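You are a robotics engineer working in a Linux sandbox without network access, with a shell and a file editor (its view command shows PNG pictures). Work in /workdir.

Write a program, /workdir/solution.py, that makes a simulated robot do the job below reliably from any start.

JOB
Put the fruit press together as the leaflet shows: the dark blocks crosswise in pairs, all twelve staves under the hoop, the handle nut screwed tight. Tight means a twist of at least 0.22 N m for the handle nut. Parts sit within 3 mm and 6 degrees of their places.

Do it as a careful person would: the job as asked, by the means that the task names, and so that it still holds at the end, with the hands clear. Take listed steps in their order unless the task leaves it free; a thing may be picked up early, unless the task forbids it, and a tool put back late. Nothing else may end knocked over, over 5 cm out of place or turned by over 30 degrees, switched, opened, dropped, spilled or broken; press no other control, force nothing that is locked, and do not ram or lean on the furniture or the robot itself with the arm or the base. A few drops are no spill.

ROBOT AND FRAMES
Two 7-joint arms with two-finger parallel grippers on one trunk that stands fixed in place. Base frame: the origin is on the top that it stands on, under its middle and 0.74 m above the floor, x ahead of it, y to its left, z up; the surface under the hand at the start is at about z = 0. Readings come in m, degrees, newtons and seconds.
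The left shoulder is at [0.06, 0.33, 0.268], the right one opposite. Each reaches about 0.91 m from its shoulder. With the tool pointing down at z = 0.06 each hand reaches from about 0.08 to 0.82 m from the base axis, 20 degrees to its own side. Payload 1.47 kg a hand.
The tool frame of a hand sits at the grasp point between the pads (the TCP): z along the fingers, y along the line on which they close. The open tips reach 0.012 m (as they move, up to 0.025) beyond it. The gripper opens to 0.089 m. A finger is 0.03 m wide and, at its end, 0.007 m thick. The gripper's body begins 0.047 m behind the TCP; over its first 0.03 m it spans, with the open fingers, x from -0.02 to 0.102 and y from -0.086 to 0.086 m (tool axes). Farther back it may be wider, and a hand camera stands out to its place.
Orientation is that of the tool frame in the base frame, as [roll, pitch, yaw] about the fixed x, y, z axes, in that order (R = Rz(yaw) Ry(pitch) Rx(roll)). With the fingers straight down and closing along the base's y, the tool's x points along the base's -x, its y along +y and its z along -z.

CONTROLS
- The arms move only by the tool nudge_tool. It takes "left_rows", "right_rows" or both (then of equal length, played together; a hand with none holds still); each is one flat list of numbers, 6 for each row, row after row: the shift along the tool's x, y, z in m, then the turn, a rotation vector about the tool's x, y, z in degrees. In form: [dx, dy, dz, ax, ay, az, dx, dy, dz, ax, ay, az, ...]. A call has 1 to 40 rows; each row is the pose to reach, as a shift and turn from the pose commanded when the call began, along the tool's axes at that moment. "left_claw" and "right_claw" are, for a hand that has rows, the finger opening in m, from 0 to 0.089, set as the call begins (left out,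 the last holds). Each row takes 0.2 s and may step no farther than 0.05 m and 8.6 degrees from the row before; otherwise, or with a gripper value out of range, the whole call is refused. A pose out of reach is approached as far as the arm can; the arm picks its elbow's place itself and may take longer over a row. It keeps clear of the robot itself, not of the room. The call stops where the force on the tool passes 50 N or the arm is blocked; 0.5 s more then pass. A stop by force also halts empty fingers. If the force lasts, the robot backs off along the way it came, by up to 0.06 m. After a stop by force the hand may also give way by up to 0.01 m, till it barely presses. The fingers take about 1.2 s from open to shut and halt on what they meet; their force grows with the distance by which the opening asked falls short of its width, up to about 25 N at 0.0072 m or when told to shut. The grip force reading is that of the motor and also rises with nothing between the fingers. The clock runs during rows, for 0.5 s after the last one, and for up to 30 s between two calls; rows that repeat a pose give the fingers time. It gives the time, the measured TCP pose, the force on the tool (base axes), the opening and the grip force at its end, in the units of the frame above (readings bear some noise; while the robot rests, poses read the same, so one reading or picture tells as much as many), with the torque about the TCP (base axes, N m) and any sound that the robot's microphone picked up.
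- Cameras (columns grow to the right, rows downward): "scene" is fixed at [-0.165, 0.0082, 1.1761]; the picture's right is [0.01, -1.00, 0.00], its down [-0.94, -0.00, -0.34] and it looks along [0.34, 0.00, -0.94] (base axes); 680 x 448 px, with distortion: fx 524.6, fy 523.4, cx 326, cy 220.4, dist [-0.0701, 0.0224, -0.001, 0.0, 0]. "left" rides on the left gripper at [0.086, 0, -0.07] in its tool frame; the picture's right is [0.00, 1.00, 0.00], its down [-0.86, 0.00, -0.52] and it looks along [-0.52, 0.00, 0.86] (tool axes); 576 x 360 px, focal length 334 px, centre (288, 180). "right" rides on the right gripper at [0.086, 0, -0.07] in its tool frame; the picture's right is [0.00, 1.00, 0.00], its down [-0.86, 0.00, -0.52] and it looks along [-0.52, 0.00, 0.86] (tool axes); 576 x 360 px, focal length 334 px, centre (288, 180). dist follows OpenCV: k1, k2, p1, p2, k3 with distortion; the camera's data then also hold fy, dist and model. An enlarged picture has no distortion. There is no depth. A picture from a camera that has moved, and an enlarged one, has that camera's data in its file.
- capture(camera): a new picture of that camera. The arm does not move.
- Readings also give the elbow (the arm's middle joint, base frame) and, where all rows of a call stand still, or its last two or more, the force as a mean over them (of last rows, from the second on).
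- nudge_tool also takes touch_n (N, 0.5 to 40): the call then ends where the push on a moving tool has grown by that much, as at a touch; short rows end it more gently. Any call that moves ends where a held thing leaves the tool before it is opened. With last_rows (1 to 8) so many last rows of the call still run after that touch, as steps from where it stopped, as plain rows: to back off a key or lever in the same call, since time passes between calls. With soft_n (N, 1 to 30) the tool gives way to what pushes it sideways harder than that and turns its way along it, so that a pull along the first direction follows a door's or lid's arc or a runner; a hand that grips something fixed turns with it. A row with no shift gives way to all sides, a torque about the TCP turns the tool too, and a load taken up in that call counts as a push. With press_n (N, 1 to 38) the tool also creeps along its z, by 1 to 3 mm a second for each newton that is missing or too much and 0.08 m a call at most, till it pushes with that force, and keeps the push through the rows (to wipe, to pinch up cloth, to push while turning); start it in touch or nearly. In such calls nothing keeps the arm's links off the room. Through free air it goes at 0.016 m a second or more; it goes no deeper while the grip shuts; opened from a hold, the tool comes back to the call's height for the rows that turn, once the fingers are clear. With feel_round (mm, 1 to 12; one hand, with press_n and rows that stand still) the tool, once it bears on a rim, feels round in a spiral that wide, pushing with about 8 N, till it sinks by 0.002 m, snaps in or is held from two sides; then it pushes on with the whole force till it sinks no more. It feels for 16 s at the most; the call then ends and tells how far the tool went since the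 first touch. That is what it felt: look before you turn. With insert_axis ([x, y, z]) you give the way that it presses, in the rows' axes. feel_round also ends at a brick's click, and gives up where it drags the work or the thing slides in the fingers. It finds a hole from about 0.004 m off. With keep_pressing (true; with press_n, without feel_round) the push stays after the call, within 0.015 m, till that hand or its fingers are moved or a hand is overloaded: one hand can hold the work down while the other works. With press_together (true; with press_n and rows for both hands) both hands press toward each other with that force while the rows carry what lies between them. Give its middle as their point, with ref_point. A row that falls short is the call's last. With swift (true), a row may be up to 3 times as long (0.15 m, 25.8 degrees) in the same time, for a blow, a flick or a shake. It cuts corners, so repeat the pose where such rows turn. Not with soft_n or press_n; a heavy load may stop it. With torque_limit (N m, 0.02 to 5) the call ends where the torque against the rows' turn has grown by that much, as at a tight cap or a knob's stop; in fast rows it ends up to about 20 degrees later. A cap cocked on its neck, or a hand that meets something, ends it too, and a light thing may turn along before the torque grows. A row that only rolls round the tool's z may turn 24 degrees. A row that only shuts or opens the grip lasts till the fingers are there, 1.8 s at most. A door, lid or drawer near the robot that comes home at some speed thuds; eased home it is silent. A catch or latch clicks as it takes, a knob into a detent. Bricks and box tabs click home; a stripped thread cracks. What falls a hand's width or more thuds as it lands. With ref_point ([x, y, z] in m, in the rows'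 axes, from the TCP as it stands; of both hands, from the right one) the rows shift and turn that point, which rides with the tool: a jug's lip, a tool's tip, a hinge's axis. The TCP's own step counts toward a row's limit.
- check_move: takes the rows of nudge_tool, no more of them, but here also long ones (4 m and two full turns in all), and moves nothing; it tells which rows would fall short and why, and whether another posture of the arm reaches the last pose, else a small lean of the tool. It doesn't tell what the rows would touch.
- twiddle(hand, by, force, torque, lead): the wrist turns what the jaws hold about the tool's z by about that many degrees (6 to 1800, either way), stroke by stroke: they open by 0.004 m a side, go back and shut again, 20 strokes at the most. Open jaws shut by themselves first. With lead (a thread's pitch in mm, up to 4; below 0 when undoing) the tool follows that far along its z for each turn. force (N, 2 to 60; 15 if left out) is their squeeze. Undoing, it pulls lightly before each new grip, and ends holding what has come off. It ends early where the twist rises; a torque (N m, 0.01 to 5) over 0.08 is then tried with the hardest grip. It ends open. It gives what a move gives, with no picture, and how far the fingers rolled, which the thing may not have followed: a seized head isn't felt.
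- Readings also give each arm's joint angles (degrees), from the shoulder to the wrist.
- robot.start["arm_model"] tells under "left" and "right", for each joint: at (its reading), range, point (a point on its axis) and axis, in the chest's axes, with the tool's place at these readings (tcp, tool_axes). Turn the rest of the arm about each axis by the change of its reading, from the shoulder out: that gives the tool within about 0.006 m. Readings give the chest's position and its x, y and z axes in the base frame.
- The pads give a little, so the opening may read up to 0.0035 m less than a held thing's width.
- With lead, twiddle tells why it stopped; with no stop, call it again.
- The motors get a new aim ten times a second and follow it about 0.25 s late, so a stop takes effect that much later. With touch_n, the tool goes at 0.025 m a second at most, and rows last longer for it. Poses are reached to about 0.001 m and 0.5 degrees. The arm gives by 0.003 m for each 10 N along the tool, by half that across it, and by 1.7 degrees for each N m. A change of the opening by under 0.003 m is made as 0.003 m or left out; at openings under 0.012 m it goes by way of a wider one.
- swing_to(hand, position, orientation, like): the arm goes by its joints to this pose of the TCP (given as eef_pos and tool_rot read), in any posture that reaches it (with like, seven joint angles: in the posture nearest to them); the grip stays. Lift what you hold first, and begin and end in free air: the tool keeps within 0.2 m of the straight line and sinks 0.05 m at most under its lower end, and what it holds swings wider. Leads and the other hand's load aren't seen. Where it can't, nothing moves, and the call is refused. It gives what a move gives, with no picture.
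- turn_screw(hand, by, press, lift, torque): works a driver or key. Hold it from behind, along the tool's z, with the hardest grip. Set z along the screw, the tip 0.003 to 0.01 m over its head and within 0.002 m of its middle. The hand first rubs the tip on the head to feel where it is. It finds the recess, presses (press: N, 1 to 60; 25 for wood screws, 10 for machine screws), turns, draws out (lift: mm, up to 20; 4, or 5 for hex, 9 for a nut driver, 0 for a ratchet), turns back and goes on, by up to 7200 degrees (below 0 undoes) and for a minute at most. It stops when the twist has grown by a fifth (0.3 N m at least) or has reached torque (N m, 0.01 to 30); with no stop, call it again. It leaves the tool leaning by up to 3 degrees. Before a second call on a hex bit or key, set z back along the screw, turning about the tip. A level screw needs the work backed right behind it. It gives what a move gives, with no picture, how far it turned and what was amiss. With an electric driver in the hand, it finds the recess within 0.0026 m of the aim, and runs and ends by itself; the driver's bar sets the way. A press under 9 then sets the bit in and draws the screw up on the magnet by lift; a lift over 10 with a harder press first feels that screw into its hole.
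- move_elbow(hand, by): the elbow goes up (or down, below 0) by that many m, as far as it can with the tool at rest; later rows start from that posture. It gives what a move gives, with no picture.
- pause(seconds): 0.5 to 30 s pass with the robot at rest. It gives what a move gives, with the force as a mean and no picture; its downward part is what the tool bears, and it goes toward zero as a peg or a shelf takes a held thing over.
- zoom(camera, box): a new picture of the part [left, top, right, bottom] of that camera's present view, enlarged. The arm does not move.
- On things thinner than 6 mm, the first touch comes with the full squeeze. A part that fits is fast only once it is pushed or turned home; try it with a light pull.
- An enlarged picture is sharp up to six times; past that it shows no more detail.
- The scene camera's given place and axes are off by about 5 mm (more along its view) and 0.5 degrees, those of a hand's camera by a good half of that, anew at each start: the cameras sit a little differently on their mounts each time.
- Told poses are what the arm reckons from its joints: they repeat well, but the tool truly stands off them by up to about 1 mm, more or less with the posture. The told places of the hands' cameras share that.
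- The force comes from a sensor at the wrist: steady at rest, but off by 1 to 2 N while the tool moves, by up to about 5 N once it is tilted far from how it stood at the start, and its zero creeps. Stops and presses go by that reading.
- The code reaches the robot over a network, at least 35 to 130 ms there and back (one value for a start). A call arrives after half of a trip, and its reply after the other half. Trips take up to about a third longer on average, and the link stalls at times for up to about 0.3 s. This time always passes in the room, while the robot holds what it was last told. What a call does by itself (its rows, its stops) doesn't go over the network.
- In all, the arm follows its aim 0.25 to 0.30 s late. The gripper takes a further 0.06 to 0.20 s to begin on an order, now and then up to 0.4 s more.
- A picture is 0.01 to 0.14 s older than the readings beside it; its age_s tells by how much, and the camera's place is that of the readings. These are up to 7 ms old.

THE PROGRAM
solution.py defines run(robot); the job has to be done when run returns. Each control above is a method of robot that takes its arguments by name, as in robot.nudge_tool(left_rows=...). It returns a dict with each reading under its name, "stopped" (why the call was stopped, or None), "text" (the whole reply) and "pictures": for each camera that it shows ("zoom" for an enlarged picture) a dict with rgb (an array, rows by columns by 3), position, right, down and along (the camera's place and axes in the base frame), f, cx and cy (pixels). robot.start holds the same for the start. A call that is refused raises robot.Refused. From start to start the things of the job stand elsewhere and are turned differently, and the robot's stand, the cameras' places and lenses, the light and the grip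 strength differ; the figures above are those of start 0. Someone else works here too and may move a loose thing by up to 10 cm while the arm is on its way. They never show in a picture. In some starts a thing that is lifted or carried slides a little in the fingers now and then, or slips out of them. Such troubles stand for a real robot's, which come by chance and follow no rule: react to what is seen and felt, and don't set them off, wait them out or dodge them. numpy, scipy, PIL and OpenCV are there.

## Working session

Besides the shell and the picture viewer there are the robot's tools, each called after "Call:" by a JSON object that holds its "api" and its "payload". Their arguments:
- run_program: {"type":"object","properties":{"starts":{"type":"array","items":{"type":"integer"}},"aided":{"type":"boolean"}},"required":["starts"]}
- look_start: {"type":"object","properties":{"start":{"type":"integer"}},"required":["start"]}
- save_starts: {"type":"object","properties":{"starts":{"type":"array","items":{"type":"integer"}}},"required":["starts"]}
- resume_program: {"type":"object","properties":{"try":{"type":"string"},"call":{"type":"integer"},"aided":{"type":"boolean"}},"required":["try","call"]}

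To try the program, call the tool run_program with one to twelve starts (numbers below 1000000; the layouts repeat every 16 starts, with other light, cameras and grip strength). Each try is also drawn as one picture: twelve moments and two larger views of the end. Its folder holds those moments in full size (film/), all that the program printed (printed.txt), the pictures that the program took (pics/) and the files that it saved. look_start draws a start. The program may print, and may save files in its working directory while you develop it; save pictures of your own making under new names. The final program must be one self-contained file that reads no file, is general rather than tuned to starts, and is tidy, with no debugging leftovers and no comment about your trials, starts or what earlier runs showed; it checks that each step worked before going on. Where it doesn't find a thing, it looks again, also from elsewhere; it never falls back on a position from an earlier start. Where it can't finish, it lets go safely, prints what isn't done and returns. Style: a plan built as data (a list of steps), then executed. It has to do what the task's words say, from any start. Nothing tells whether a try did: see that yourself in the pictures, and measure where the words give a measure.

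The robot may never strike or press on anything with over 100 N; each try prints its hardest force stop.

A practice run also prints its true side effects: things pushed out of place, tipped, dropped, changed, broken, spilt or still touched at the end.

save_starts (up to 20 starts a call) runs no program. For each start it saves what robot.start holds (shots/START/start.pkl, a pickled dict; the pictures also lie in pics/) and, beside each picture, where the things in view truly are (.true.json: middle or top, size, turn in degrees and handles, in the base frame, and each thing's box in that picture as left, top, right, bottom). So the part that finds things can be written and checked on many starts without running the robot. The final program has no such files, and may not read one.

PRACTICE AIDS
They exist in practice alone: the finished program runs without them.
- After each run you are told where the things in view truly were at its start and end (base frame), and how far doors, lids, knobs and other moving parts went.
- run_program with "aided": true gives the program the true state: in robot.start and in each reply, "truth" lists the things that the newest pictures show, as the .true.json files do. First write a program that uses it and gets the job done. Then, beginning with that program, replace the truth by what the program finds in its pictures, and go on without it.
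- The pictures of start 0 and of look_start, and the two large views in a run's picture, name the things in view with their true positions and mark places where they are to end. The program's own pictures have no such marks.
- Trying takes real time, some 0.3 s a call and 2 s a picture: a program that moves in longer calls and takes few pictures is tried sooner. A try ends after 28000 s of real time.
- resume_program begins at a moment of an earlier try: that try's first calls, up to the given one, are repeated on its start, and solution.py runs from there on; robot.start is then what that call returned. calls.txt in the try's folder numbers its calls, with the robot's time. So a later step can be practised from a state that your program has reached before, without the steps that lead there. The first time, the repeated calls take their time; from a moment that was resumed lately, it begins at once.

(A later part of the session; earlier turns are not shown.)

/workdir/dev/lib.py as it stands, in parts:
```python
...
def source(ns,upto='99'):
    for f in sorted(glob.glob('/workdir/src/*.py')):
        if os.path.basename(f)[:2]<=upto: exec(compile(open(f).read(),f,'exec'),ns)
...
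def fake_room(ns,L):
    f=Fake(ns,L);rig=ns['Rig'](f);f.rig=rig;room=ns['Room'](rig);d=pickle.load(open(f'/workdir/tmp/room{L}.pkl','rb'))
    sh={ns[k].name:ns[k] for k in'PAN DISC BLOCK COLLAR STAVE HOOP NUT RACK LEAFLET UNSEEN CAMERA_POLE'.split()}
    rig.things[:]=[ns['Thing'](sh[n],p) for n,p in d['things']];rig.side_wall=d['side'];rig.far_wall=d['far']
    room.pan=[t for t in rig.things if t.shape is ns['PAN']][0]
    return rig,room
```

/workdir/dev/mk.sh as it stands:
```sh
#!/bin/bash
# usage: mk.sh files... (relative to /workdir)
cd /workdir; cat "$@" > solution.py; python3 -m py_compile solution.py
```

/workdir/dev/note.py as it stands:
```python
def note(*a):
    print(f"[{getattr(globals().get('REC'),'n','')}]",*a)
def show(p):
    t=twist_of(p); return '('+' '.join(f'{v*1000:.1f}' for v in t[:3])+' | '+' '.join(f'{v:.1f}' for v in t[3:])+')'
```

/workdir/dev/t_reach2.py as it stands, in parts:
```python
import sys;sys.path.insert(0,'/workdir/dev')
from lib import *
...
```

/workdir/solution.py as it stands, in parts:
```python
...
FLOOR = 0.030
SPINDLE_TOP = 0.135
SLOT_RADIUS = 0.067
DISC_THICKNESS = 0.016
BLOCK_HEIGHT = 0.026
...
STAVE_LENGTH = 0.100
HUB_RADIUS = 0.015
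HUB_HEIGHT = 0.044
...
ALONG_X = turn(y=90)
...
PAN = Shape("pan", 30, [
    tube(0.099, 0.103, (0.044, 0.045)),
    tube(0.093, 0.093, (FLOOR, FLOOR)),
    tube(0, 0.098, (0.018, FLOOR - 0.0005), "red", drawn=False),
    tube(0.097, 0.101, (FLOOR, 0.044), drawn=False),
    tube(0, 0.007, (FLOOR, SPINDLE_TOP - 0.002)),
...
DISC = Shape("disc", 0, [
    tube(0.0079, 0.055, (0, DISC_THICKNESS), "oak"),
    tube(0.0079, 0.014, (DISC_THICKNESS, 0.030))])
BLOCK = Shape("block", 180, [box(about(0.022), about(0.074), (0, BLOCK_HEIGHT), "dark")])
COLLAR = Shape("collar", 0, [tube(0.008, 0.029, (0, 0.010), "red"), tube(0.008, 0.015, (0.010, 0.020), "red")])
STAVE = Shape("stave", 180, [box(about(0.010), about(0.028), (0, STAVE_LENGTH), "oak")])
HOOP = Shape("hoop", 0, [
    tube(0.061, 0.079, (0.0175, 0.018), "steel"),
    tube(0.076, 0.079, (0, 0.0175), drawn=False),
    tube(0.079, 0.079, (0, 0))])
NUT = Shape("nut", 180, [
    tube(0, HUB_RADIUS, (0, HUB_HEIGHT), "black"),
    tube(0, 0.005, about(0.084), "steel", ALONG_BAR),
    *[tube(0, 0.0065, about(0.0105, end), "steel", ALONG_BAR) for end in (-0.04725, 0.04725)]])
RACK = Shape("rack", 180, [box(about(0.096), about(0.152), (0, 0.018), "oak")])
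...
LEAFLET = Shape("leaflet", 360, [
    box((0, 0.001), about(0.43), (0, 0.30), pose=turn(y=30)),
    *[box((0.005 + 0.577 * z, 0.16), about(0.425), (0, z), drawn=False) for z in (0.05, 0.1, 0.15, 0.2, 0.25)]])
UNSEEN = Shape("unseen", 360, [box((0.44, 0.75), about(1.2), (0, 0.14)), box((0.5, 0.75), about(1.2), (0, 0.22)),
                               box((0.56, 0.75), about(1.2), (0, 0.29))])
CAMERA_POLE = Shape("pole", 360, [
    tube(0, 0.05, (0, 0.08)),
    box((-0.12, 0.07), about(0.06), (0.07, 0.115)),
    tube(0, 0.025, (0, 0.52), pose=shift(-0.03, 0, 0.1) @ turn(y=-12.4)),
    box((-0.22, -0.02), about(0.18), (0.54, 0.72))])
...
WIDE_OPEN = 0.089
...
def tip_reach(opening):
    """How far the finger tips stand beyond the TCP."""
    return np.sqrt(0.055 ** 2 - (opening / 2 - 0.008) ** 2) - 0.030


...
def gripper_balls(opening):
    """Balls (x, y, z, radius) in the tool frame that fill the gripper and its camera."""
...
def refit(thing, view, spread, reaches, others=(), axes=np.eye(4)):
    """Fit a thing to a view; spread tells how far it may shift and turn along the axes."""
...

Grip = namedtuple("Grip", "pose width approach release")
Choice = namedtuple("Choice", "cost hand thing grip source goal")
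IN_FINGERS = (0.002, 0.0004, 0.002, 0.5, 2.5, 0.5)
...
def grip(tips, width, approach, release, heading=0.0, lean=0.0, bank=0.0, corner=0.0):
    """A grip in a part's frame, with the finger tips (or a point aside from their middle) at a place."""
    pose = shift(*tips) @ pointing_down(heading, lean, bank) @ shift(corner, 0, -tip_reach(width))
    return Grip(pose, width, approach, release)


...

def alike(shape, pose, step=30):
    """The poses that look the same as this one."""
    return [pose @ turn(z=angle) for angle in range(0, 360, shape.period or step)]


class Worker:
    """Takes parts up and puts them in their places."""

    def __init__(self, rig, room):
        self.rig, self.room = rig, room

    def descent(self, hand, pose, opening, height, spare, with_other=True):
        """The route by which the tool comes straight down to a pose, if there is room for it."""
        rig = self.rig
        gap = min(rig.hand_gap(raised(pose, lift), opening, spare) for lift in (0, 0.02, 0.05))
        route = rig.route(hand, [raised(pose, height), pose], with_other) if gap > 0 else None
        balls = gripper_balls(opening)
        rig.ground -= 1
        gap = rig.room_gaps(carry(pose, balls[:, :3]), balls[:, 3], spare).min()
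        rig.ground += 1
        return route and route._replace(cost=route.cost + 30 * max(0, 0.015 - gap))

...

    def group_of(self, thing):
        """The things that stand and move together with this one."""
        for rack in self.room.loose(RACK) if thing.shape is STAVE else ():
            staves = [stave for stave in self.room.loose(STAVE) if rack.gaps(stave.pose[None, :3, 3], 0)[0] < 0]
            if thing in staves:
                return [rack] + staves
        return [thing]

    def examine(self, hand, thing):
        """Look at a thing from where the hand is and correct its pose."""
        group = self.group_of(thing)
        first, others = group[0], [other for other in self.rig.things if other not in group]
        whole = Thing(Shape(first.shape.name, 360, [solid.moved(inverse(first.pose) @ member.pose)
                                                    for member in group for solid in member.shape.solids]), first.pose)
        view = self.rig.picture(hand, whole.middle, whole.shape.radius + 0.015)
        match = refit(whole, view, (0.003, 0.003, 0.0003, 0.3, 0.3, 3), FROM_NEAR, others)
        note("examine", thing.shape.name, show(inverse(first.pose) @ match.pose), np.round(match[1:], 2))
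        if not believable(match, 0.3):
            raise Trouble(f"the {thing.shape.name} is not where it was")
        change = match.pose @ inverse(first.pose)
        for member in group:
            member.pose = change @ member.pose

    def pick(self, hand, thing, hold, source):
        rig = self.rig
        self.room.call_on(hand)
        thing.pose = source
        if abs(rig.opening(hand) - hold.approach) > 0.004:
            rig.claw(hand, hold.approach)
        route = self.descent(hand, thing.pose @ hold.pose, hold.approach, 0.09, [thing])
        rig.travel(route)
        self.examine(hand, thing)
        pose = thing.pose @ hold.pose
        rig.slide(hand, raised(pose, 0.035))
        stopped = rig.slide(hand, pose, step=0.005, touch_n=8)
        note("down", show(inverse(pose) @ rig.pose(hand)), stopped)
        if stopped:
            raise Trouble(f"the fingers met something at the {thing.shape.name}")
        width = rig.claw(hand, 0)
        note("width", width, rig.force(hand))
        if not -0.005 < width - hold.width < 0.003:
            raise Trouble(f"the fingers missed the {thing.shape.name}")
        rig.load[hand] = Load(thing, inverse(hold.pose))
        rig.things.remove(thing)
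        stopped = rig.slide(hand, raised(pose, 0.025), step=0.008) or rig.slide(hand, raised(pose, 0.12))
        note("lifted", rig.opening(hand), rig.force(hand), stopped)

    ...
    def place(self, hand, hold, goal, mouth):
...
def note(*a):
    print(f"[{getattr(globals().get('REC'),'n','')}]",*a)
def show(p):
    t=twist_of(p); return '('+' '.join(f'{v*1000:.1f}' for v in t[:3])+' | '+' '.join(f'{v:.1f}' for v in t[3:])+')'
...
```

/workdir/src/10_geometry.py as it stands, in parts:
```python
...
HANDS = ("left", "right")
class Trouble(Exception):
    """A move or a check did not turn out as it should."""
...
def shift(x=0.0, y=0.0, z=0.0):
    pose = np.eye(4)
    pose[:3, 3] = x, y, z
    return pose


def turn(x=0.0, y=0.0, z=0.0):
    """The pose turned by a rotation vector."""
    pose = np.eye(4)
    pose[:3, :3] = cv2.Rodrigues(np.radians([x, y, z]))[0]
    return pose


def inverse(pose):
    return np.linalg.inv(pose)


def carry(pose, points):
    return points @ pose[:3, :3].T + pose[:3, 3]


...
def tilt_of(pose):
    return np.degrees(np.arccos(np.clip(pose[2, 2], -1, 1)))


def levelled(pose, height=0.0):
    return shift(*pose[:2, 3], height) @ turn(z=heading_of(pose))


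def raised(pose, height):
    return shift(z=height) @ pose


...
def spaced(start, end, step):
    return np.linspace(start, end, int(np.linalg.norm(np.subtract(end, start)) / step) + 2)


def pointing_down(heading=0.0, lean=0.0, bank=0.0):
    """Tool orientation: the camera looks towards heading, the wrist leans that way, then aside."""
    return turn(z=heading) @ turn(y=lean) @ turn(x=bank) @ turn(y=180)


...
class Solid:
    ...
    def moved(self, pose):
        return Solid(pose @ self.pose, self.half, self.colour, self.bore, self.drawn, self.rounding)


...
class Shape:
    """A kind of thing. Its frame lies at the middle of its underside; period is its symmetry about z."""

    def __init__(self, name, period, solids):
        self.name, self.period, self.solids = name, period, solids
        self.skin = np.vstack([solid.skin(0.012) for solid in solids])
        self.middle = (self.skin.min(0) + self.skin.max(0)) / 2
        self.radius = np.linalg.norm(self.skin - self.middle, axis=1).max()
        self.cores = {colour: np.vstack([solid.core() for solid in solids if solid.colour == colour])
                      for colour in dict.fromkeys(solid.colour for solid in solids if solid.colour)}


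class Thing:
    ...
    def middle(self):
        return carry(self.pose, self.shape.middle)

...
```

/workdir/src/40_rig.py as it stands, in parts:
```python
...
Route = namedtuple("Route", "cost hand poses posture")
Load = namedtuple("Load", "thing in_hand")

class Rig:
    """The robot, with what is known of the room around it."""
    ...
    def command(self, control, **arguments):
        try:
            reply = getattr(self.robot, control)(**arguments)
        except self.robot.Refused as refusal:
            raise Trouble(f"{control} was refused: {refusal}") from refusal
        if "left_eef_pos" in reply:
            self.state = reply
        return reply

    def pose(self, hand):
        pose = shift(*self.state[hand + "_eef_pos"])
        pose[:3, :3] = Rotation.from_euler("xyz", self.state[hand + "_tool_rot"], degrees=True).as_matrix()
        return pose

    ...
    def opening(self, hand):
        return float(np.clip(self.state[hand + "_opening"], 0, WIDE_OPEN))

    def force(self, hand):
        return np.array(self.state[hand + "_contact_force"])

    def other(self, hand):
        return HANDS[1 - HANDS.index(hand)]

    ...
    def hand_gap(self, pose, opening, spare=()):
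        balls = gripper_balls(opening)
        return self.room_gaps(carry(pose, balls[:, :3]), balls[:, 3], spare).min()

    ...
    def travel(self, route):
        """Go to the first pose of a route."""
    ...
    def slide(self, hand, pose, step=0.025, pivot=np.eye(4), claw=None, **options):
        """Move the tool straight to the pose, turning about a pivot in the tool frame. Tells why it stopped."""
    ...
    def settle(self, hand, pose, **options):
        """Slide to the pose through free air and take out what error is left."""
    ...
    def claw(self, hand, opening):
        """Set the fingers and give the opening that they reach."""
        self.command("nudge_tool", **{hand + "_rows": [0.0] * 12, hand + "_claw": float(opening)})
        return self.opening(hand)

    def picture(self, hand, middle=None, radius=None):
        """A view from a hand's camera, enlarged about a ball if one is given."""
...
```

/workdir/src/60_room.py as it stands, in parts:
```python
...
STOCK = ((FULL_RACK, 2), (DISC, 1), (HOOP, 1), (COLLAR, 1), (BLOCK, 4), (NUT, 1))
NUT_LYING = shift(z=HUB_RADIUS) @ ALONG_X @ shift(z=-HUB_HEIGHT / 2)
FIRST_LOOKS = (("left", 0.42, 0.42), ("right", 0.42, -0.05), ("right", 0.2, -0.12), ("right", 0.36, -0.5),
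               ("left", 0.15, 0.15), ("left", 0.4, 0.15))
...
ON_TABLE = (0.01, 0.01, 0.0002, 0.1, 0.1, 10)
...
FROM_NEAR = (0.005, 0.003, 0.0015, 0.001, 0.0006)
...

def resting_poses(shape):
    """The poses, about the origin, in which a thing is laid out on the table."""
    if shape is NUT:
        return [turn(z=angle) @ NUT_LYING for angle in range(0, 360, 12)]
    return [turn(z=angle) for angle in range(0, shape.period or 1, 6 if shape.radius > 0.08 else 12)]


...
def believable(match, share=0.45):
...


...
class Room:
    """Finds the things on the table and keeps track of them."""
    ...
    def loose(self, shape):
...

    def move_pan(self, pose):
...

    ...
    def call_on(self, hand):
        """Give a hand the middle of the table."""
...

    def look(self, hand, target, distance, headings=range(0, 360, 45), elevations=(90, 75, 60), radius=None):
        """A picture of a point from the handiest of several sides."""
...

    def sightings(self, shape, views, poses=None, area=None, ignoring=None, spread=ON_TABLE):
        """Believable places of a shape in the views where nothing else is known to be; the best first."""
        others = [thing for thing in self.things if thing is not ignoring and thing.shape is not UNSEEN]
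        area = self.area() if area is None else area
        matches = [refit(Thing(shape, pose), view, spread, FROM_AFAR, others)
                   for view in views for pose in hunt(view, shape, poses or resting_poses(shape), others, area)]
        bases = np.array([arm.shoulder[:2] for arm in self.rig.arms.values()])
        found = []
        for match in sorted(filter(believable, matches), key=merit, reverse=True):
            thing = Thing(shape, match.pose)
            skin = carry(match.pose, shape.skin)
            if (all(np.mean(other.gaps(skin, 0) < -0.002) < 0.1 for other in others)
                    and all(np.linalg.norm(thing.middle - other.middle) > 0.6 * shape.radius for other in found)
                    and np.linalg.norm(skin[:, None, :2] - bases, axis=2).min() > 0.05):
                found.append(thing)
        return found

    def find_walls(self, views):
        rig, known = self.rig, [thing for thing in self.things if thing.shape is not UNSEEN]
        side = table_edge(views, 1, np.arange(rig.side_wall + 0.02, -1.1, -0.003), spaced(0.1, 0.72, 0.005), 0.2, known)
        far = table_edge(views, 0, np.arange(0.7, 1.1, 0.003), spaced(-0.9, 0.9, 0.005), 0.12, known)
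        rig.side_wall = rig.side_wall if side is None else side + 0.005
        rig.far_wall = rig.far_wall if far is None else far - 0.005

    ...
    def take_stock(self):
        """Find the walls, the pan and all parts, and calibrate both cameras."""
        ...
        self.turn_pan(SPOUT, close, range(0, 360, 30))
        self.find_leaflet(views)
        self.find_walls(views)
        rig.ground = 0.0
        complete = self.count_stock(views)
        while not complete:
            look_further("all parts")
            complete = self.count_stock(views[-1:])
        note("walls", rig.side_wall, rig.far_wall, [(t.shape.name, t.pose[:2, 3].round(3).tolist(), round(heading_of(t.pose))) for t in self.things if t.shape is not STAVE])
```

```bash
cd /workdir; python3 - <<'E'
s=open('src/40_rig.py').read()
s=s.replace('Load = namedtuple("Load", "thing in_hand")','Load = namedtuple("Load", "thing in_hand width")')
s=s.replace('''            self.state = reply
        return reply
''','''            self.state = reply
        for hand, load in self.load.items():
            if load and (self.opening(hand) < load.width - 0.004 or "left the tool" in (reply.get("stopped") or "")):
                self.load[hand], load.thing.pose = None, self.pose(hand) @ load.in_hand
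                raise Trouble(f"the {load.thing.shape.name} slipped out of the fingers")
        return reply
''')
open('src/40_rig.py','w').write(s)
s=open('src/10_geometry.py').read()
s=s.replace('''    def __init__(self, name, period, solids):
        self.name, self.period, self.solids = name, period, solids
''','''    def __init__(self, name, period, solids):
        self.name, self.period, self.solids = name, period, solids
        self.reversible = len(solids) == 1
''')
s+='''def alike(shape, pose, step=30):
    """The poses in which a shape looks the same as in this one."""
    ways_up = [pose, pose @ shift(z=2 * shape.middle[2]) @ turn(y=180)][:1 + shape.reversible]
    return [way @ turn(z=angle) for way in ways_up for angle in range(0, 360, shape.period or step)]


def joined(things):
    """Things that move together as one, in the frame of the first."""
    if len(things) == 1:
        return things[0]
    first = things[0]
    solids = [solid.moved(inverse(first.pose) @ thing.pose) for thing in things for solid in thing.shape.solids]
    return Thing(Shape(first.shape.name, 360, solids), first.pose)


'''
open('src/10_geometry.py','w').write(s)
s=open('src/60_room.py').read()
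s=s.replace('''NUT_LYING = shift(z=HUB_RADIUS) @ ALONG_X @ shift(z=-HUB_HEIGHT / 2)
''','''LYING = {BLOCK: [shift(-BLOCK_HEIGHT / 2, 0, 0.011) @ ALONG_X],
         STAVE: [shift(-STAVE_LENGTH / 2, 0, 0.005) @ ALONG_X, shift(-STAVE_LENGTH / 2, 0, 0.014) @ ALONG_X @ turn(z=90)],
         NUT: [shift(-HUB_HEIGHT / 2, 0, HUB_RADIUS) @ ALONG_X]}
''')
s=s.replace('''def resting_poses(shape):
    """The poses, about the origin, in which a thing is laid out on the table."""
    if shape is NUT:
        return [turn(z=angle) @ NUT_LYING for angle in range(0, 360, 12)]
    return [turn(z=angle) for angle in range(0, shape.period or 1, 6 if shape.radius > 0.08 else 12)]
''','''def resting_poses(shape, fallen=False):
    """The poses, about the origin, in which a thing is laid out on the table, or may lie after a fall."""
    upright = [turn(z=angle) for angle in range(0, shape.period or 1, 6 if shape.radius > 0.08 else 12)]
    lying = [turn(z=angle) @ pose for pose in LYING.get(shape, ()) for angle in range(0, 180 if shape.reversible else 360, 9)]
    return upright + lying if fallen else lying if shape is NUT else upright
''')
s=s.replace('''area=None, ignoring=None, spread=ON_TABLE):''','''area=None, spread=ON_TABLE):''')
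s=s.replace('''if thing is not ignoring and thing.shape is not UNSEEN]''','''if thing.shape is not UNSEEN]''')
s+='''    def group_of(self, thing):
        """The things that stand and move together with this one."""
        for rack in self.loose(RACK) if thing.shape is STAVE else ():
            staves = [stave for stave in self.loose(STAVE) if rack.gaps(stave.pose[None, :3, 3], 0)[0] < 0]
            if thing in staves:
                return [rack] + staves
        return [thing]

    def move_group(self, group, pose):
        change = pose @ inverse(group[0].pose)
        for member in group:
            member.pose = change @ member.pose

    def seek(self, hand, thing):
        """Find a thing again that was moved or has fallen."""
        group = self.group_of(thing) if thing in self.things else [thing]
        whole = joined(group)
        self.things[:] = [other for other in self.things if other not in group]
        spot = whole.middle * (1, 1, 0)
        for distance, headings in ((0.32, range(0, 360, 45)), (0.45, (0, 45, -45)), (0.45, (180, 135, -135))):
            view = self.look(hand, spot, distance, headings)
            found = self.sightings(whole.shape, [view], resting_poses(whole.shape, True), spot[:2] + [[-0.25], [0.25]])
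            note("seek", whole.shape.name, [show(one.pose) for one in found])
            if found:
                self.move_group(group, found[0].pose)
                self.things += group
                return
        raise Trouble(f"could not find the {thing.shape.name} again")

    def free_spots(self, thing):
        """Places on the table with room all round, the roomiest first."""
        spots = np.stack(np.meshgrid(spaced(0.18, 0.5, 0.02), self.pan.pose[1, 3] + spaced(-0.45, 0.45, 0.02), 0.02), -1).reshape(-1, 3)
        gaps = np.min([other.gaps(spots, 0) for other in self.things if other is not thing] + [spots[:, 1] - self.rig.side_wall - 0.1]
                      + [np.linalg.norm(spots[:, :2] - arm.shoulder[:2], axis=1) - 0.14 for arm in self.rig.arms.values()], axis=0)
        chosen = []
        for index in np.argsort(-gaps):
            if gaps[index] > thing.shape.radius + 0.01 and all(np.linalg.norm(spots[index] - other) > 0.1 for other in chosen):
                chosen.append(spots[index])
        return [shift(*spot[:2]) for spot in chosen[:4]]


'''
s=s.replace("if t.shape is not STAVE])\n\n\n    def group_of","if t.shape is not STAVE])\n\n    def group_of")
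open('src/60_room.py','w').write(s)
E
cat > src/70_work.py <<'E'
# ---------------------------------------------------------------- handling the parts

Grip = namedtuple("Grip", "pose width approach release")
Choice = namedtuple("Choice", "cost hand thing grip source goal")
IN_FINGERS = (0.002, 0.0004, 0.002, 0.5, 2.5, 0.5)
PAN_IN_PLACE = (0.002, 0.002, 0.0005, 0.15, 0.15, 0.5)
OVER_PRESS = 0.152
ATTEMPTS = 6


def grip(tips, width, approach, release, heading=0.0, lean=0.0, corner=0.0):
    """A grip in a part's frame, with the finger tips (or a point aside from their middle) at a place."""
    pose = shift(*tips) @ pointing_down(heading, lean) @ shift(corner, 0, -tip_reach(width))
    return Grip(pose, width, approach, release)


GRIPS = {
    DISC: [grip((0, 0, DISC_THICKNESS + 0.0015), 0.028, 0.05, 0.042, lean=lean, corner=0.016) for lean in (40, 32)],
    BLOCK: [grip((0, 0, 0.008), 0.074, WIDE_OPEN, WIDE_OPEN, lean=lean) for lean in (12, -12)]
    + [grip((x, 0, 0.003), 0.074, WIDE_OPEN, WIDE_OPEN, lean=lean, corner=0.016) for lean, x in ((28, 0.007), (45, 0))],
    COLLAR: [grip((0, 0, 0.0112), 0.030, 0.052, 0.044)]
    + [grip((x, 0, 0.0112), 0.030, 0.052, 0.044, lean=lean, corner=0.016) for lean, x in ((30, 0.001), (45, 0))],
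    STAVE: [grip((0, 0, STAVE_LENGTH - 0.026), 0.010, 0.03, 0.02, heading=90)],
    HOOP: [grip((0.069, 0, 0.004), 0.020, 0.042, 0.03, heading=heading) for heading in (90, -90)],
    NUT: [grip((0.0125, 0, 0.011), 0.030, 0.046, 0.044, lean=-45, corner=0.016),
          grip((0.0125, 0, 0.006), 0.030, 0.046, 0.044, lean=-36, corner=0.016),
          grip((0.0125, 0, 0.0155), 0.030, 0.046, 0.044, heading=180, lean=54, corner=-0.016)]}
# Grips that serve only to bring a part to a better spot, or to set it upright there.
SHIFTING_GRIPS = {
    BLOCK: [grip((0, 0, 0.004), 0.022, 0.044, 0.04, heading=90, lean=lean, corner=0.016 * np.sign(lean)) for lean in (0, 25, 45)]
    + [grip((0.0065 * np.sin(np.radians(lean)), 0, 0.013 + 0.0065 * np.cos(np.radians(lean))), 0.074, WIDE_OPEN, WIDE_OPEN, lean=lean)
       for lean in (55, -35)],
    STAVE: [grip((0.0035, 0, 0.075), 0.028, 0.048, 0.046, lean=lean, corner=0.016) for lean in (-45, -36)]
    + [grip((0.0035, 0, 0.075), 0.028, 0.048, 0.046, heading=180, lean=56, corner=-0.016),
       grip((0, 0.010, 0.07), 0.010, 0.03, 0.03, heading=90, lean=-45, corner=0.016)],
    NUT: [grip((0.009, 0, 0.010), 0.030, 0.046, 0.044, heading, lean) for heading, lean in ((0, -90), (180, 90))]}


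class Worker:
    """Takes parts up and puts them in their places."""

    def __init__(self, rig, room):
        self.rig, self.room = rig, room
        self.hand = self.thing = None

    def descent(self, hand, pose, opening, height, spare=(), with_other=True):
        """The route by which the tool comes straight down to a pose, if there is room for it."""
        rig = self.rig
        if tilt_of(pose) < 120 or min(rig.hand_gap(raised(pose, lift), opening, spare) for lift in (0, 0.02, 0.05)) < 0:
            return None
        route, balls = rig.route(hand, [raised(pose, height), pose], with_other), gripper_balls(opening)
        gap = min(thing.gaps(carry(pose, balls[:, :3]), balls[:, 3]).min() for thing in rig.things if thing not in spare)
        return route and route._replace(cost=route.cost + 30 * max(0, 0.015 - gap))

    def choose(self, things, grips, goals, over):
        """The cheapest choice of hand, part, grip and goal, or None; the part comes down from the height over."""
        choices = []
        for hand in HANDS:
            for rank, hold in enumerate(grips):
                extra = 0.1 * rank + 0.4 * (hand != self.room.at_work)
                if any(choice.cost < extra + 0.5 for choice in choices):
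                    break
                sources = [(self.descent(hand, pose @ hold.pose, hold.approach, 0.09, [thing], False), thing, pose)
                           for thing in things for pose in alike(thing.shape, thing.pose)]
                sources = [(route.cost, thing, pose) for route, thing, pose in sources if route]
                ends = [(self.descent(hand, goal @ hold.pose, hold.release, over - goal[2, 3], things[:1], False), goal)
                        for goal in goals if sources]
                ends = [(route.cost, goal) for route, goal in ends if route]
                if ends:
                    (one, thing, source), (other, goal) = (min(options, key=lambda option: option[0]) for options in (sources, ends))
                    choices.append(Choice(one + other + extra, hand, thing, hold, source, goal))
        return min(choices, key=lambda choice: choice.cost, default=None)

    def examine(self, hand, thing):
        """Look at a thing from where the hand is and correct its pose."""
        group = self.room.group_of(thing)
        whole, others = joined(group), [other for other in self.rig.things if other not in group]
        view = self.rig.picture(hand, whole.middle, whole.shape.radius + 0.015)
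        match = refit(whole, view, (0.003, 0.003, 0.0003, 0.3, 0.3, 3), FROM_NEAR, others)
        note("examine", thing.shape.name, show(inverse(whole.pose) @ match.pose), np.round(match[1:], 2))
        if not believable(match, 0.2):
            raise Trouble(f"the {thing.shape.name} is not where it was")
        self.room.move_group(group, match.pose)

    def pick(self, choice):
        rig, hand, thing, hold = self.rig, choice.hand, choice.thing, choice.grip
        self.hand, self.thing, thing.pose = hand, thing, choice.source
        self.room.call_on(hand)
        if abs(rig.opening(hand) - hold.approach) > 0.004:
            rig.claw(hand, hold.approach)
        rig.travel(self.descent(hand, thing.pose @ hold.pose, hold.approach, 0.09, [thing]))
        self.examine(hand, thing)
        pose = thing.pose @ hold.pose
        rig.slide(hand, raised(pose, 0.04))
        if rig.slide(hand, pose, step=0.005, touch_n=8):
            raise Trouble(f"the fingers met something at the {thing.shape.name}")
        self.examine(hand, thing)
        width = rig.claw(hand, 0)
        note("width", width, rig.force(hand))
        if not -0.005 < width - hold.width < 0.003:
            raise Trouble(f"the fingers missed the {thing.shape.name}")
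        in_hand = inverse(rig.pose(hand)) @ thing.pose
        rig.load[hand] = Load(thing, shift(y=(inverse(hold.pose) - in_hand)[1, 3]) @ in_hand, width)
        rig.things.remove(thing)
        self.look_at_load(hand, False)
        stopped = rig.slide(hand, raised(pose, 0.025), step=0.008) or rig.slide(hand, raised(pose, 0.12))
        note("lifted", rig.opening(hand), rig.force(hand), stopped)

    def look_at_load(self, hand, keep=True):
        rig, load = self.rig, self.rig.load[hand]
        view = rig.picture(hand)
        load.thing.pose = view.tool @ load.in_hand
        match = refit(load.thing, view, IN_FINGERS, (0.003, 0.002, 0.001, 0.0006, 0.0004), rig.things, view.tool)
        note("in hand", show(inverse(load.thing.pose) @ match.pose), np.round(match[1:], 2))
        if keep:
            load.thing.pose = match.pose
            rig.load[hand] = load._replace(in_hand=inverse(view.tool) @ match.pose)
        return view

    def look_at_pan(self, view, others=()):
        pan = self.room.pan
        match = refit(pan, view, PAN_IN_PLACE, (0.003, 0.002, 0.001, 0.001), self.rig.things + list(others))
        note("pan", show(inverse(pan.pose) @ match.pose), np.round(match[1:], 2))
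        if believable(match, 0.1):
            self.room.move_pan(levelled(match.pose, 0))
            return match.pose
        return pan.pose

    def let_go(self, hand, opening):
        rig, load = self.rig, self.rig.load[hand]
        load.thing.pose, rig.load[hand] = rig.pose(hand) @ load.in_hand, None
        rig.things.append(load.thing)
        rig.claw(hand, opening)

    def rise(self, hand, height=0.17):
        """Go straight up till the whole gripper is at least that high."""
        rig = self.rig
        lowest = carry(rig.pose(hand), gripper_balls(rig.opening(hand))[:, :3])[:, 2].min()
        if lowest < height:
            rig.slide(hand, raised(rig.pose(hand), height - lowest))

    def set_down(self, choice):
        """Put the held part on the table."""
        rig, hand, hold = self.rig, choice.hand, choice.grip
        rig.travel(self.descent(hand, choice.goal @ hold.pose, hold.release, 0.09))
        self.look_at_load(hand)
        pose = choice.goal @ inverse(rig.load[hand].in_hand)
        rig.settle(hand, raised(pose, 0.012))
        rig.slide(hand, raised(pose, -0.006), step=0.003, touch_n=4)
        self.let_go(hand, hold.release)
        choice.thing.pose = choice.goal
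        self.rise(hand)

    def shift_part(self, things):
        """Bring one of the things to a free spot, the way up in which it was laid out."""
        for thing in things:
            shape = thing.shape
            for spot in self.room.free_spots(thing):
                goals = [spot @ turn(z=angle) @ resting_poses(shape)[0] for angle in range(0, 360, 45)]
                choice = self.choose([thing], SHIFTING_GRIPS.get(shape, []) + GRIPS[shape], goals, 0.09)
                if choice:
                    note("== shift", shape.name, choice.hand, round(choice.cost, 2))
                    self.pick(choice)
                    return self.set_down(choice)
        raise Trouble(f"no hand can get at the {things[0].shape.name}")

    def insert(self, choice, seat, mouth):
        """Put the held part on its seat in the press."""
        rig, room, hand, thing, hold = self.rig, self.room, choice.hand, choice.thing, choice.grip
        rig.travel(self.descent(hand, room.pan.pose @ seat @ hold.pose, hold.release, OVER_PRESS - seat[2, 3]))
        for _ in range(3):
            pan = self.look_at_pan(self.look_at_load(hand), [thing])
            pose = pan @ seat @ inverse(rig.load[hand].in_hand)
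            rig.settle(hand, raised(pose, max(rig.pose(hand)[2, 3] - pose[2, 3] - 0.005, mouth + 0.008 - seat[2, 3])))
            rig.settle(hand, raised(pose, mouth + 0.008 - seat[2, 3]))
            self.look_at_pan(self.look_at_load(hand, False), [thing])
            stopped = rig.slide(hand, raised(pose, -0.005), step=0.004, touch_n=5)
            short = rig.pose(hand)[2, 3] - pose[2, 3]
            note("seat", show(inverse(pan @ seat) @ rig.pose(hand) @ rig.load[hand].in_hand), rig.force(hand), bool(stopped))
            if short < 0.004:
                break
            rig.slide(hand, raised(pose, mouth + 0.015 - seat[2, 3]))
        else:
            raise Trouble(f"the {thing.shape.name} does not go down to its seat")
        self.let_go(hand, hold.release)
        thing.pose, room.seated[thing] = room.pan.pose @ seat, seat
        self.rise(hand)
        view = rig.picture(hand)
        self.look_at_pan(view)
        match = refit(thing, view, (0.002, 0.002, 0.0005, 0.5, 0.5, 2), FROM_NEAR, rig.things)
        note("placed", show(inverse(thing.pose) @ match.pose), np.round(match[1:], 2))

    def recover(self):
        rig, hand = self.rig, self.hand
        if rig.load[hand]:
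            raise RuntimeError("holding")
        self.rise(hand, min(0.17, 0.01 + carry(rig.pose(hand), gripper_balls(rig.opening(hand))[:, :3])[:, 2].min()))
        self.rise(hand)
        self.room.seek(hand, self.thing)

    def fit_part(self, shape, seats, mouth):
        room = self.room
        taken = [seat[:3, 3] for thing, seat in room.seated.items() if thing.shape is shape]
        free = [seat for seat in seats if all(np.linalg.norm(seat[:3, 3] - place) > 0.005 for place in taken)]
        for _ in range(ATTEMPTS):
            try:
                goals = [room.pan.pose @ seat @ turn(z=angle) for seat in free for angle in range(0, 360, 30 if shape is NUT else shape.period or 30)]
                choice = self.choose(room.loose(shape), GRIPS[shape], goals, OVER_PRESS)
                if choice is None:
                    self.shift_part(room.loose(shape))
                    continue
                note("==", shape.name, choice.hand, round(choice.cost, 2), [hold is choice.grip for hold in GRIPS[shape]].index(True))
                seat = inverse(room.pan.pose) @ choice.goal
                self.pick(choice)
                return self.insert(choice, seat, mouth)
            except Trouble as trouble:
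                note("TROUBLE", trouble)
                self.recover()
        raise Trouble(f"the {shape.name} could not be fitted")


E
cat > dev/state.py <<'E'
import pickle as _pk
_SH={s.name:s for s in (PAN,DISC,BLOCK,COLLAR,STAVE,HOOP,NUT,RACK,LEAFLET,UNSEEN,CAMERA_POLE)}
def save_state(rig,room,step):
    st={k:v for k,v in rig.robot.start.items() if k in('arm_model','chest position')} if not hasattr(rig,'_st') else rig._st
    d=dict(step=step,st=st,things=[(t.shape.name,t.pose,room.seated.get(t)) for t in rig.things],err=rig.camera_error,tc=rig.table_colour,side=rig.side_wall,far=rig.far_wall,at=room.at_work)
    _pk.dump(d,open(f'state_{step:02d}_{REC.n+globals().get("N0",0)}.pkl','wb'))
def load_state(robot,d):
    robot.start=dict(robot.start,**d['st']);robot.start['pictures']={h:dict(rgb=np.zeros((360,576,3)),f=334.,cx=288.,cy=180.) for h in HANDS}
    rig=Rig(robot);room=Room(rig);rig._st=d['st'];rig.things[:]=[]
    for n,p,s in d['things']:
        rig.things.append(Thing(_SH[n],p))
        if s is not None: room.seated[rig.things[-1]]=s
    room.pan=[t for t in rig.things if t.shape is PAN][0];rig.camera_error=d['err'];rig.table_colour=d['tc'];rig.side_wall=d['side'];rig.far_wall=d['far'];room.at_work=d['at']
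    return rig,room
E
cat > dev/p_a.py <<'E'
def run(robot):
    if 'STATE' in globals(): rig,room=load_state(robot,STATE);first=STATE['step']
    else: rig=Rig(robot);room=Room(rig);room.take_stock();first=0
    w=Worker(rig,room)
    z=FLOOR+DISC_THICKNESS
    steps=[(DISC,[shift(z=FLOOR)],SPINDLE_TOP)]
    steps+=[(BLOCK,[turn(z=90*lay)@shift(x,0,z+lay*BLOCK_HEIGHT) for x in(-.029,.029)],z+lay*BLOCK_HEIGHT+.01) for lay in (0,0,1,1)]
    steps+=[(COLLAR,[shift(z=z+2*BLOCK_HEIGHT)],SPINDLE_TOP)]
    steps+=[(STAVE,[turn(z=a)@shift(SLOT_RADIUS,0,FLOOR) for a in range(0,360,30)],.045)]*12
    steps+=[(HOOP,[shift(z=.115)],.132)]
    for k in range(first,len(steps)):
        save_state(rig,room,k);w.fit_part(*steps[k])
    save_state(rig,room,len(steps))
E
cat > dev/resume.sh <<'E'
#!/bin/bash
# usage: resume.sh state.pkl files...
cd /workdir; st=$1; shift
python3 - "$st" > tmp/st.py <<'P'
import sys,base64
print("import pickle as _pk,base64 as _b\nSTATE=_pk.loads(_b.b64decode(%r))\nN0=%s"%(base64.b64encode(open(sys.argv[1],'rb').read()),sys.argv[1][:-4].split('_')[-1]))
P
cat "$@" tmp/st.py > solution.py; python3 -m py_compile solution.py
E
chmod +x dev/resume.sh
cat > dev/t_reach.py <<'E'
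import sys;sys.path.insert(0,'/workdir/dev')
from lib import *
source(globals());note=lambda *a:None
for L in range(int(sys.argv[1]),16,2):
    rig,room=fake_room(globals(),L);w=Worker(rig,room);res={}
    for hand in HANDS:
        try: room.call_on(hand)
        except Trouble as e: print('park',e)
        for t in rig.things:
            if t.shape in GRIPS and t.shape is not STAVE:
                c=[]
                for k,hold in enumerate(GRIPS[t.shape]+SHIFTING_GRIPS.get(t.shape,[])):
                    for p in alike(t.shape,t.pose):
                        r=w.descent(hand,p@hold.pose,hold.approach,.09,[t]); c+=[(k>=len(GRIPS[t.shape]),round(r.cost+.1*k,1),k)] if r else []
                res.setdefault(t,[]).append('%s%.1f(%d)'%('S'*min(c)[0],*min(c)[1:]) if c else None)
    print(L,' '.join(f'{t.shape.name[:2]}:{a}/{b}' for t,(a,b) in res.items()).replace('None','-'),flush=True)
E
time (python3 dev/t_reach.py 0 > tmp/r0.txt 2>&1 &  python3 dev/t_reach.py 1 > tmp/r1.txt 2>&1; wait); cat tmp/r0.txt tmp/r1.txt | sort -n
```

```text
0 di:0.2(0)/0.5(0) ho:0.3(0)/1.1(0) co:0.9(2)/0.4(1) bl:0.3(0)/S1.0(6) bl:1.0(1)/0.6(2) bl:0.7(0)/1.5(0) bl:2.7(2)/- nu:-/1.1(2)
1 di:0.2(0)/0.3(0) ho:0.3(0)/0.8(0) co:0.5(2)/0.5(1) bl:0.2(0)/0.2(0) bl:0.6(0)/0.2(0) bl:0.4(1)/S1.1(5) bl:S1.3(8)/- nu:-/0.4(2)
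2 di:0.3(0)/0.4(1) ho:-/0.2(0) co:0.3(0)/0.7(1) bl:S1.4(8)/S1.6(8) bl:1.3(3)/1.0(3) bl:0.7(1)/- bl:0.3(0)/- nu:1.5(0)/2.6(2)
3 di:0.3(0)/- ho:0.3(0)/0.8(0) co:0.4(0)/0.5(1) bl:1.1(2)/0.3(0) bl:1.2(0)/0.3(0) bl:0.3(0)/0.4(2) bl:0.3(0)/0.2(0) nu:-/0.4(2)
4 di:0.4(0)/0.9(1) ho:0.2(0)/0.3(0) co:0.3(1)/0.8(2) bl:2.5(2)/- bl:1.5(2)/- bl:0.5(1)/- bl:0.5(1)/- nu:0.9(0)/1.4(1)
5 di:0.2(0)/0.3(0) ho:0.2(0)/0.3(0) co:0.2(0)/0.4(1) bl:0.7(2)/0.2(0) bl:1.0(0)/0.5(1) bl:0.4(1)/S1.3(6) bl:0.6(0)/0.5(0) nu:-/0.4(2)
6 di:0.1(0)/0.3(0) ho:0.7(1)/1.3(0) co:-/0.3(1) bl:0.6(0)/0.7(0) bl:0.5(0)/0.5(0) bl:0.7(0)/0.5(1) bl:0.4(1)/0.5(1) nu:-/0.4(0)
7 di:0.3(0)/- ho:0.2(0)/0.2(0) co:0.3(1)/0.5(1) bl:0.4(2)/0.2(0) bl:0.4(0)/2.1(2) bl:S1.6(8)/- bl:1.2(1)/S2.5(6) nu:-/0.4(2)
8 di:0.2(0)/0.4(0) ho:0.2(0)/0.2(0) co:0.6(1)/0.1(0) bl:0.4(0)/- bl:0.4(0)/- bl:S1.5(8)/S2.3(8) bl:0.9(1)/S1.0(5) nu:-/-
9 di:0.3(0)/0.5(0) ho:0.2(0)/0.2(0) co:0.3(1)/0.4(1) bl:0.5(1)/- bl:1.0(0)/- bl:0.8(0)/- bl:0.3(0)/- nu:0.5(2)/1.5(0)
10 di:0.1(0)/0.2(0) ho:-/0.9(1) co:-/0.1(0) bl:1.0(3)/0.6(3) bl:0.4(1)/0.5(2) bl:0.3(1)/0.2(0) bl:0.5(1)/0.3(1) nu:-/S0.6(3)
11 di:0.2(0)/0.3(0) ho:0.2(1)/1.1(0) co:1.2(2)/0.5(1) bl:0.3(0)/0.5(2) bl:1.2(0)/- bl:1.1(2)/S2.4(8) bl:0.8(1)/0.8(2) nu:-/0.4(2)
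12 di:0.5(1)/0.4(0) ho:0.3(0)/0.3(0) co:-/1.2(1) bl:0.5(1)/- bl:0.4(0)/- bl:2.2(3)/- bl:0.6(1)/- nu:S0.9(3)/-
13 di:0.4(1)/0.4(0) ho:0.3(0)/0.7(0) co:1.9(1)/1.1(2) bl:0.3(0)/- bl:0.4(1)/S2.1(6) bl:0.7(2)/0.3(0) bl:1.2(0)/S1.8(6) nu:0.6(1)/1.6(2)
14 di:0.4(0)/0.7(0) ho:0.2(1)/0.8(0) co:0.7(2)/0.2(0) bl:0.2(0)/1.6(2) bl:0.4(1)/S1.2(6) bl:0.5(1)/0.5(2) bl:0.4(0)/- nu:2.4(2)/1.7(2)
15 di:0.2(0)/0.4(0) ho:0.2(0)/0.3(0) co:0.4(1)/0.6(1) bl:0.5(1)/- bl:0.5(2)/0.4(0) bl:1.4(1)/S1.0(5) bl:1.2(2)/0.5(1) nu:0.8(2)/0.6(0)
real	1m23.095s
user	2m34.471s
sys	0m8.755s
```

```bash
cd /workdir; python3 - <<'E'
s=open('src/70_work.py').read()
s=s.replace('''lean=lean, corner=0.016) for lean, x in ((28, 0.007), (45, 0))],''','''lean=lean, corner=0.016 * np.sign(lean))
       for lean, x in ((28, 0.007), (-30, -0.007), (45, 0))],''')
open('src/70_work.py','w').write(s)
E
dev/mk.sh src/[1-7]* dev/note.py dev/state.py dev/p_a.py dev/rec.py
```

```text
(no output)
```

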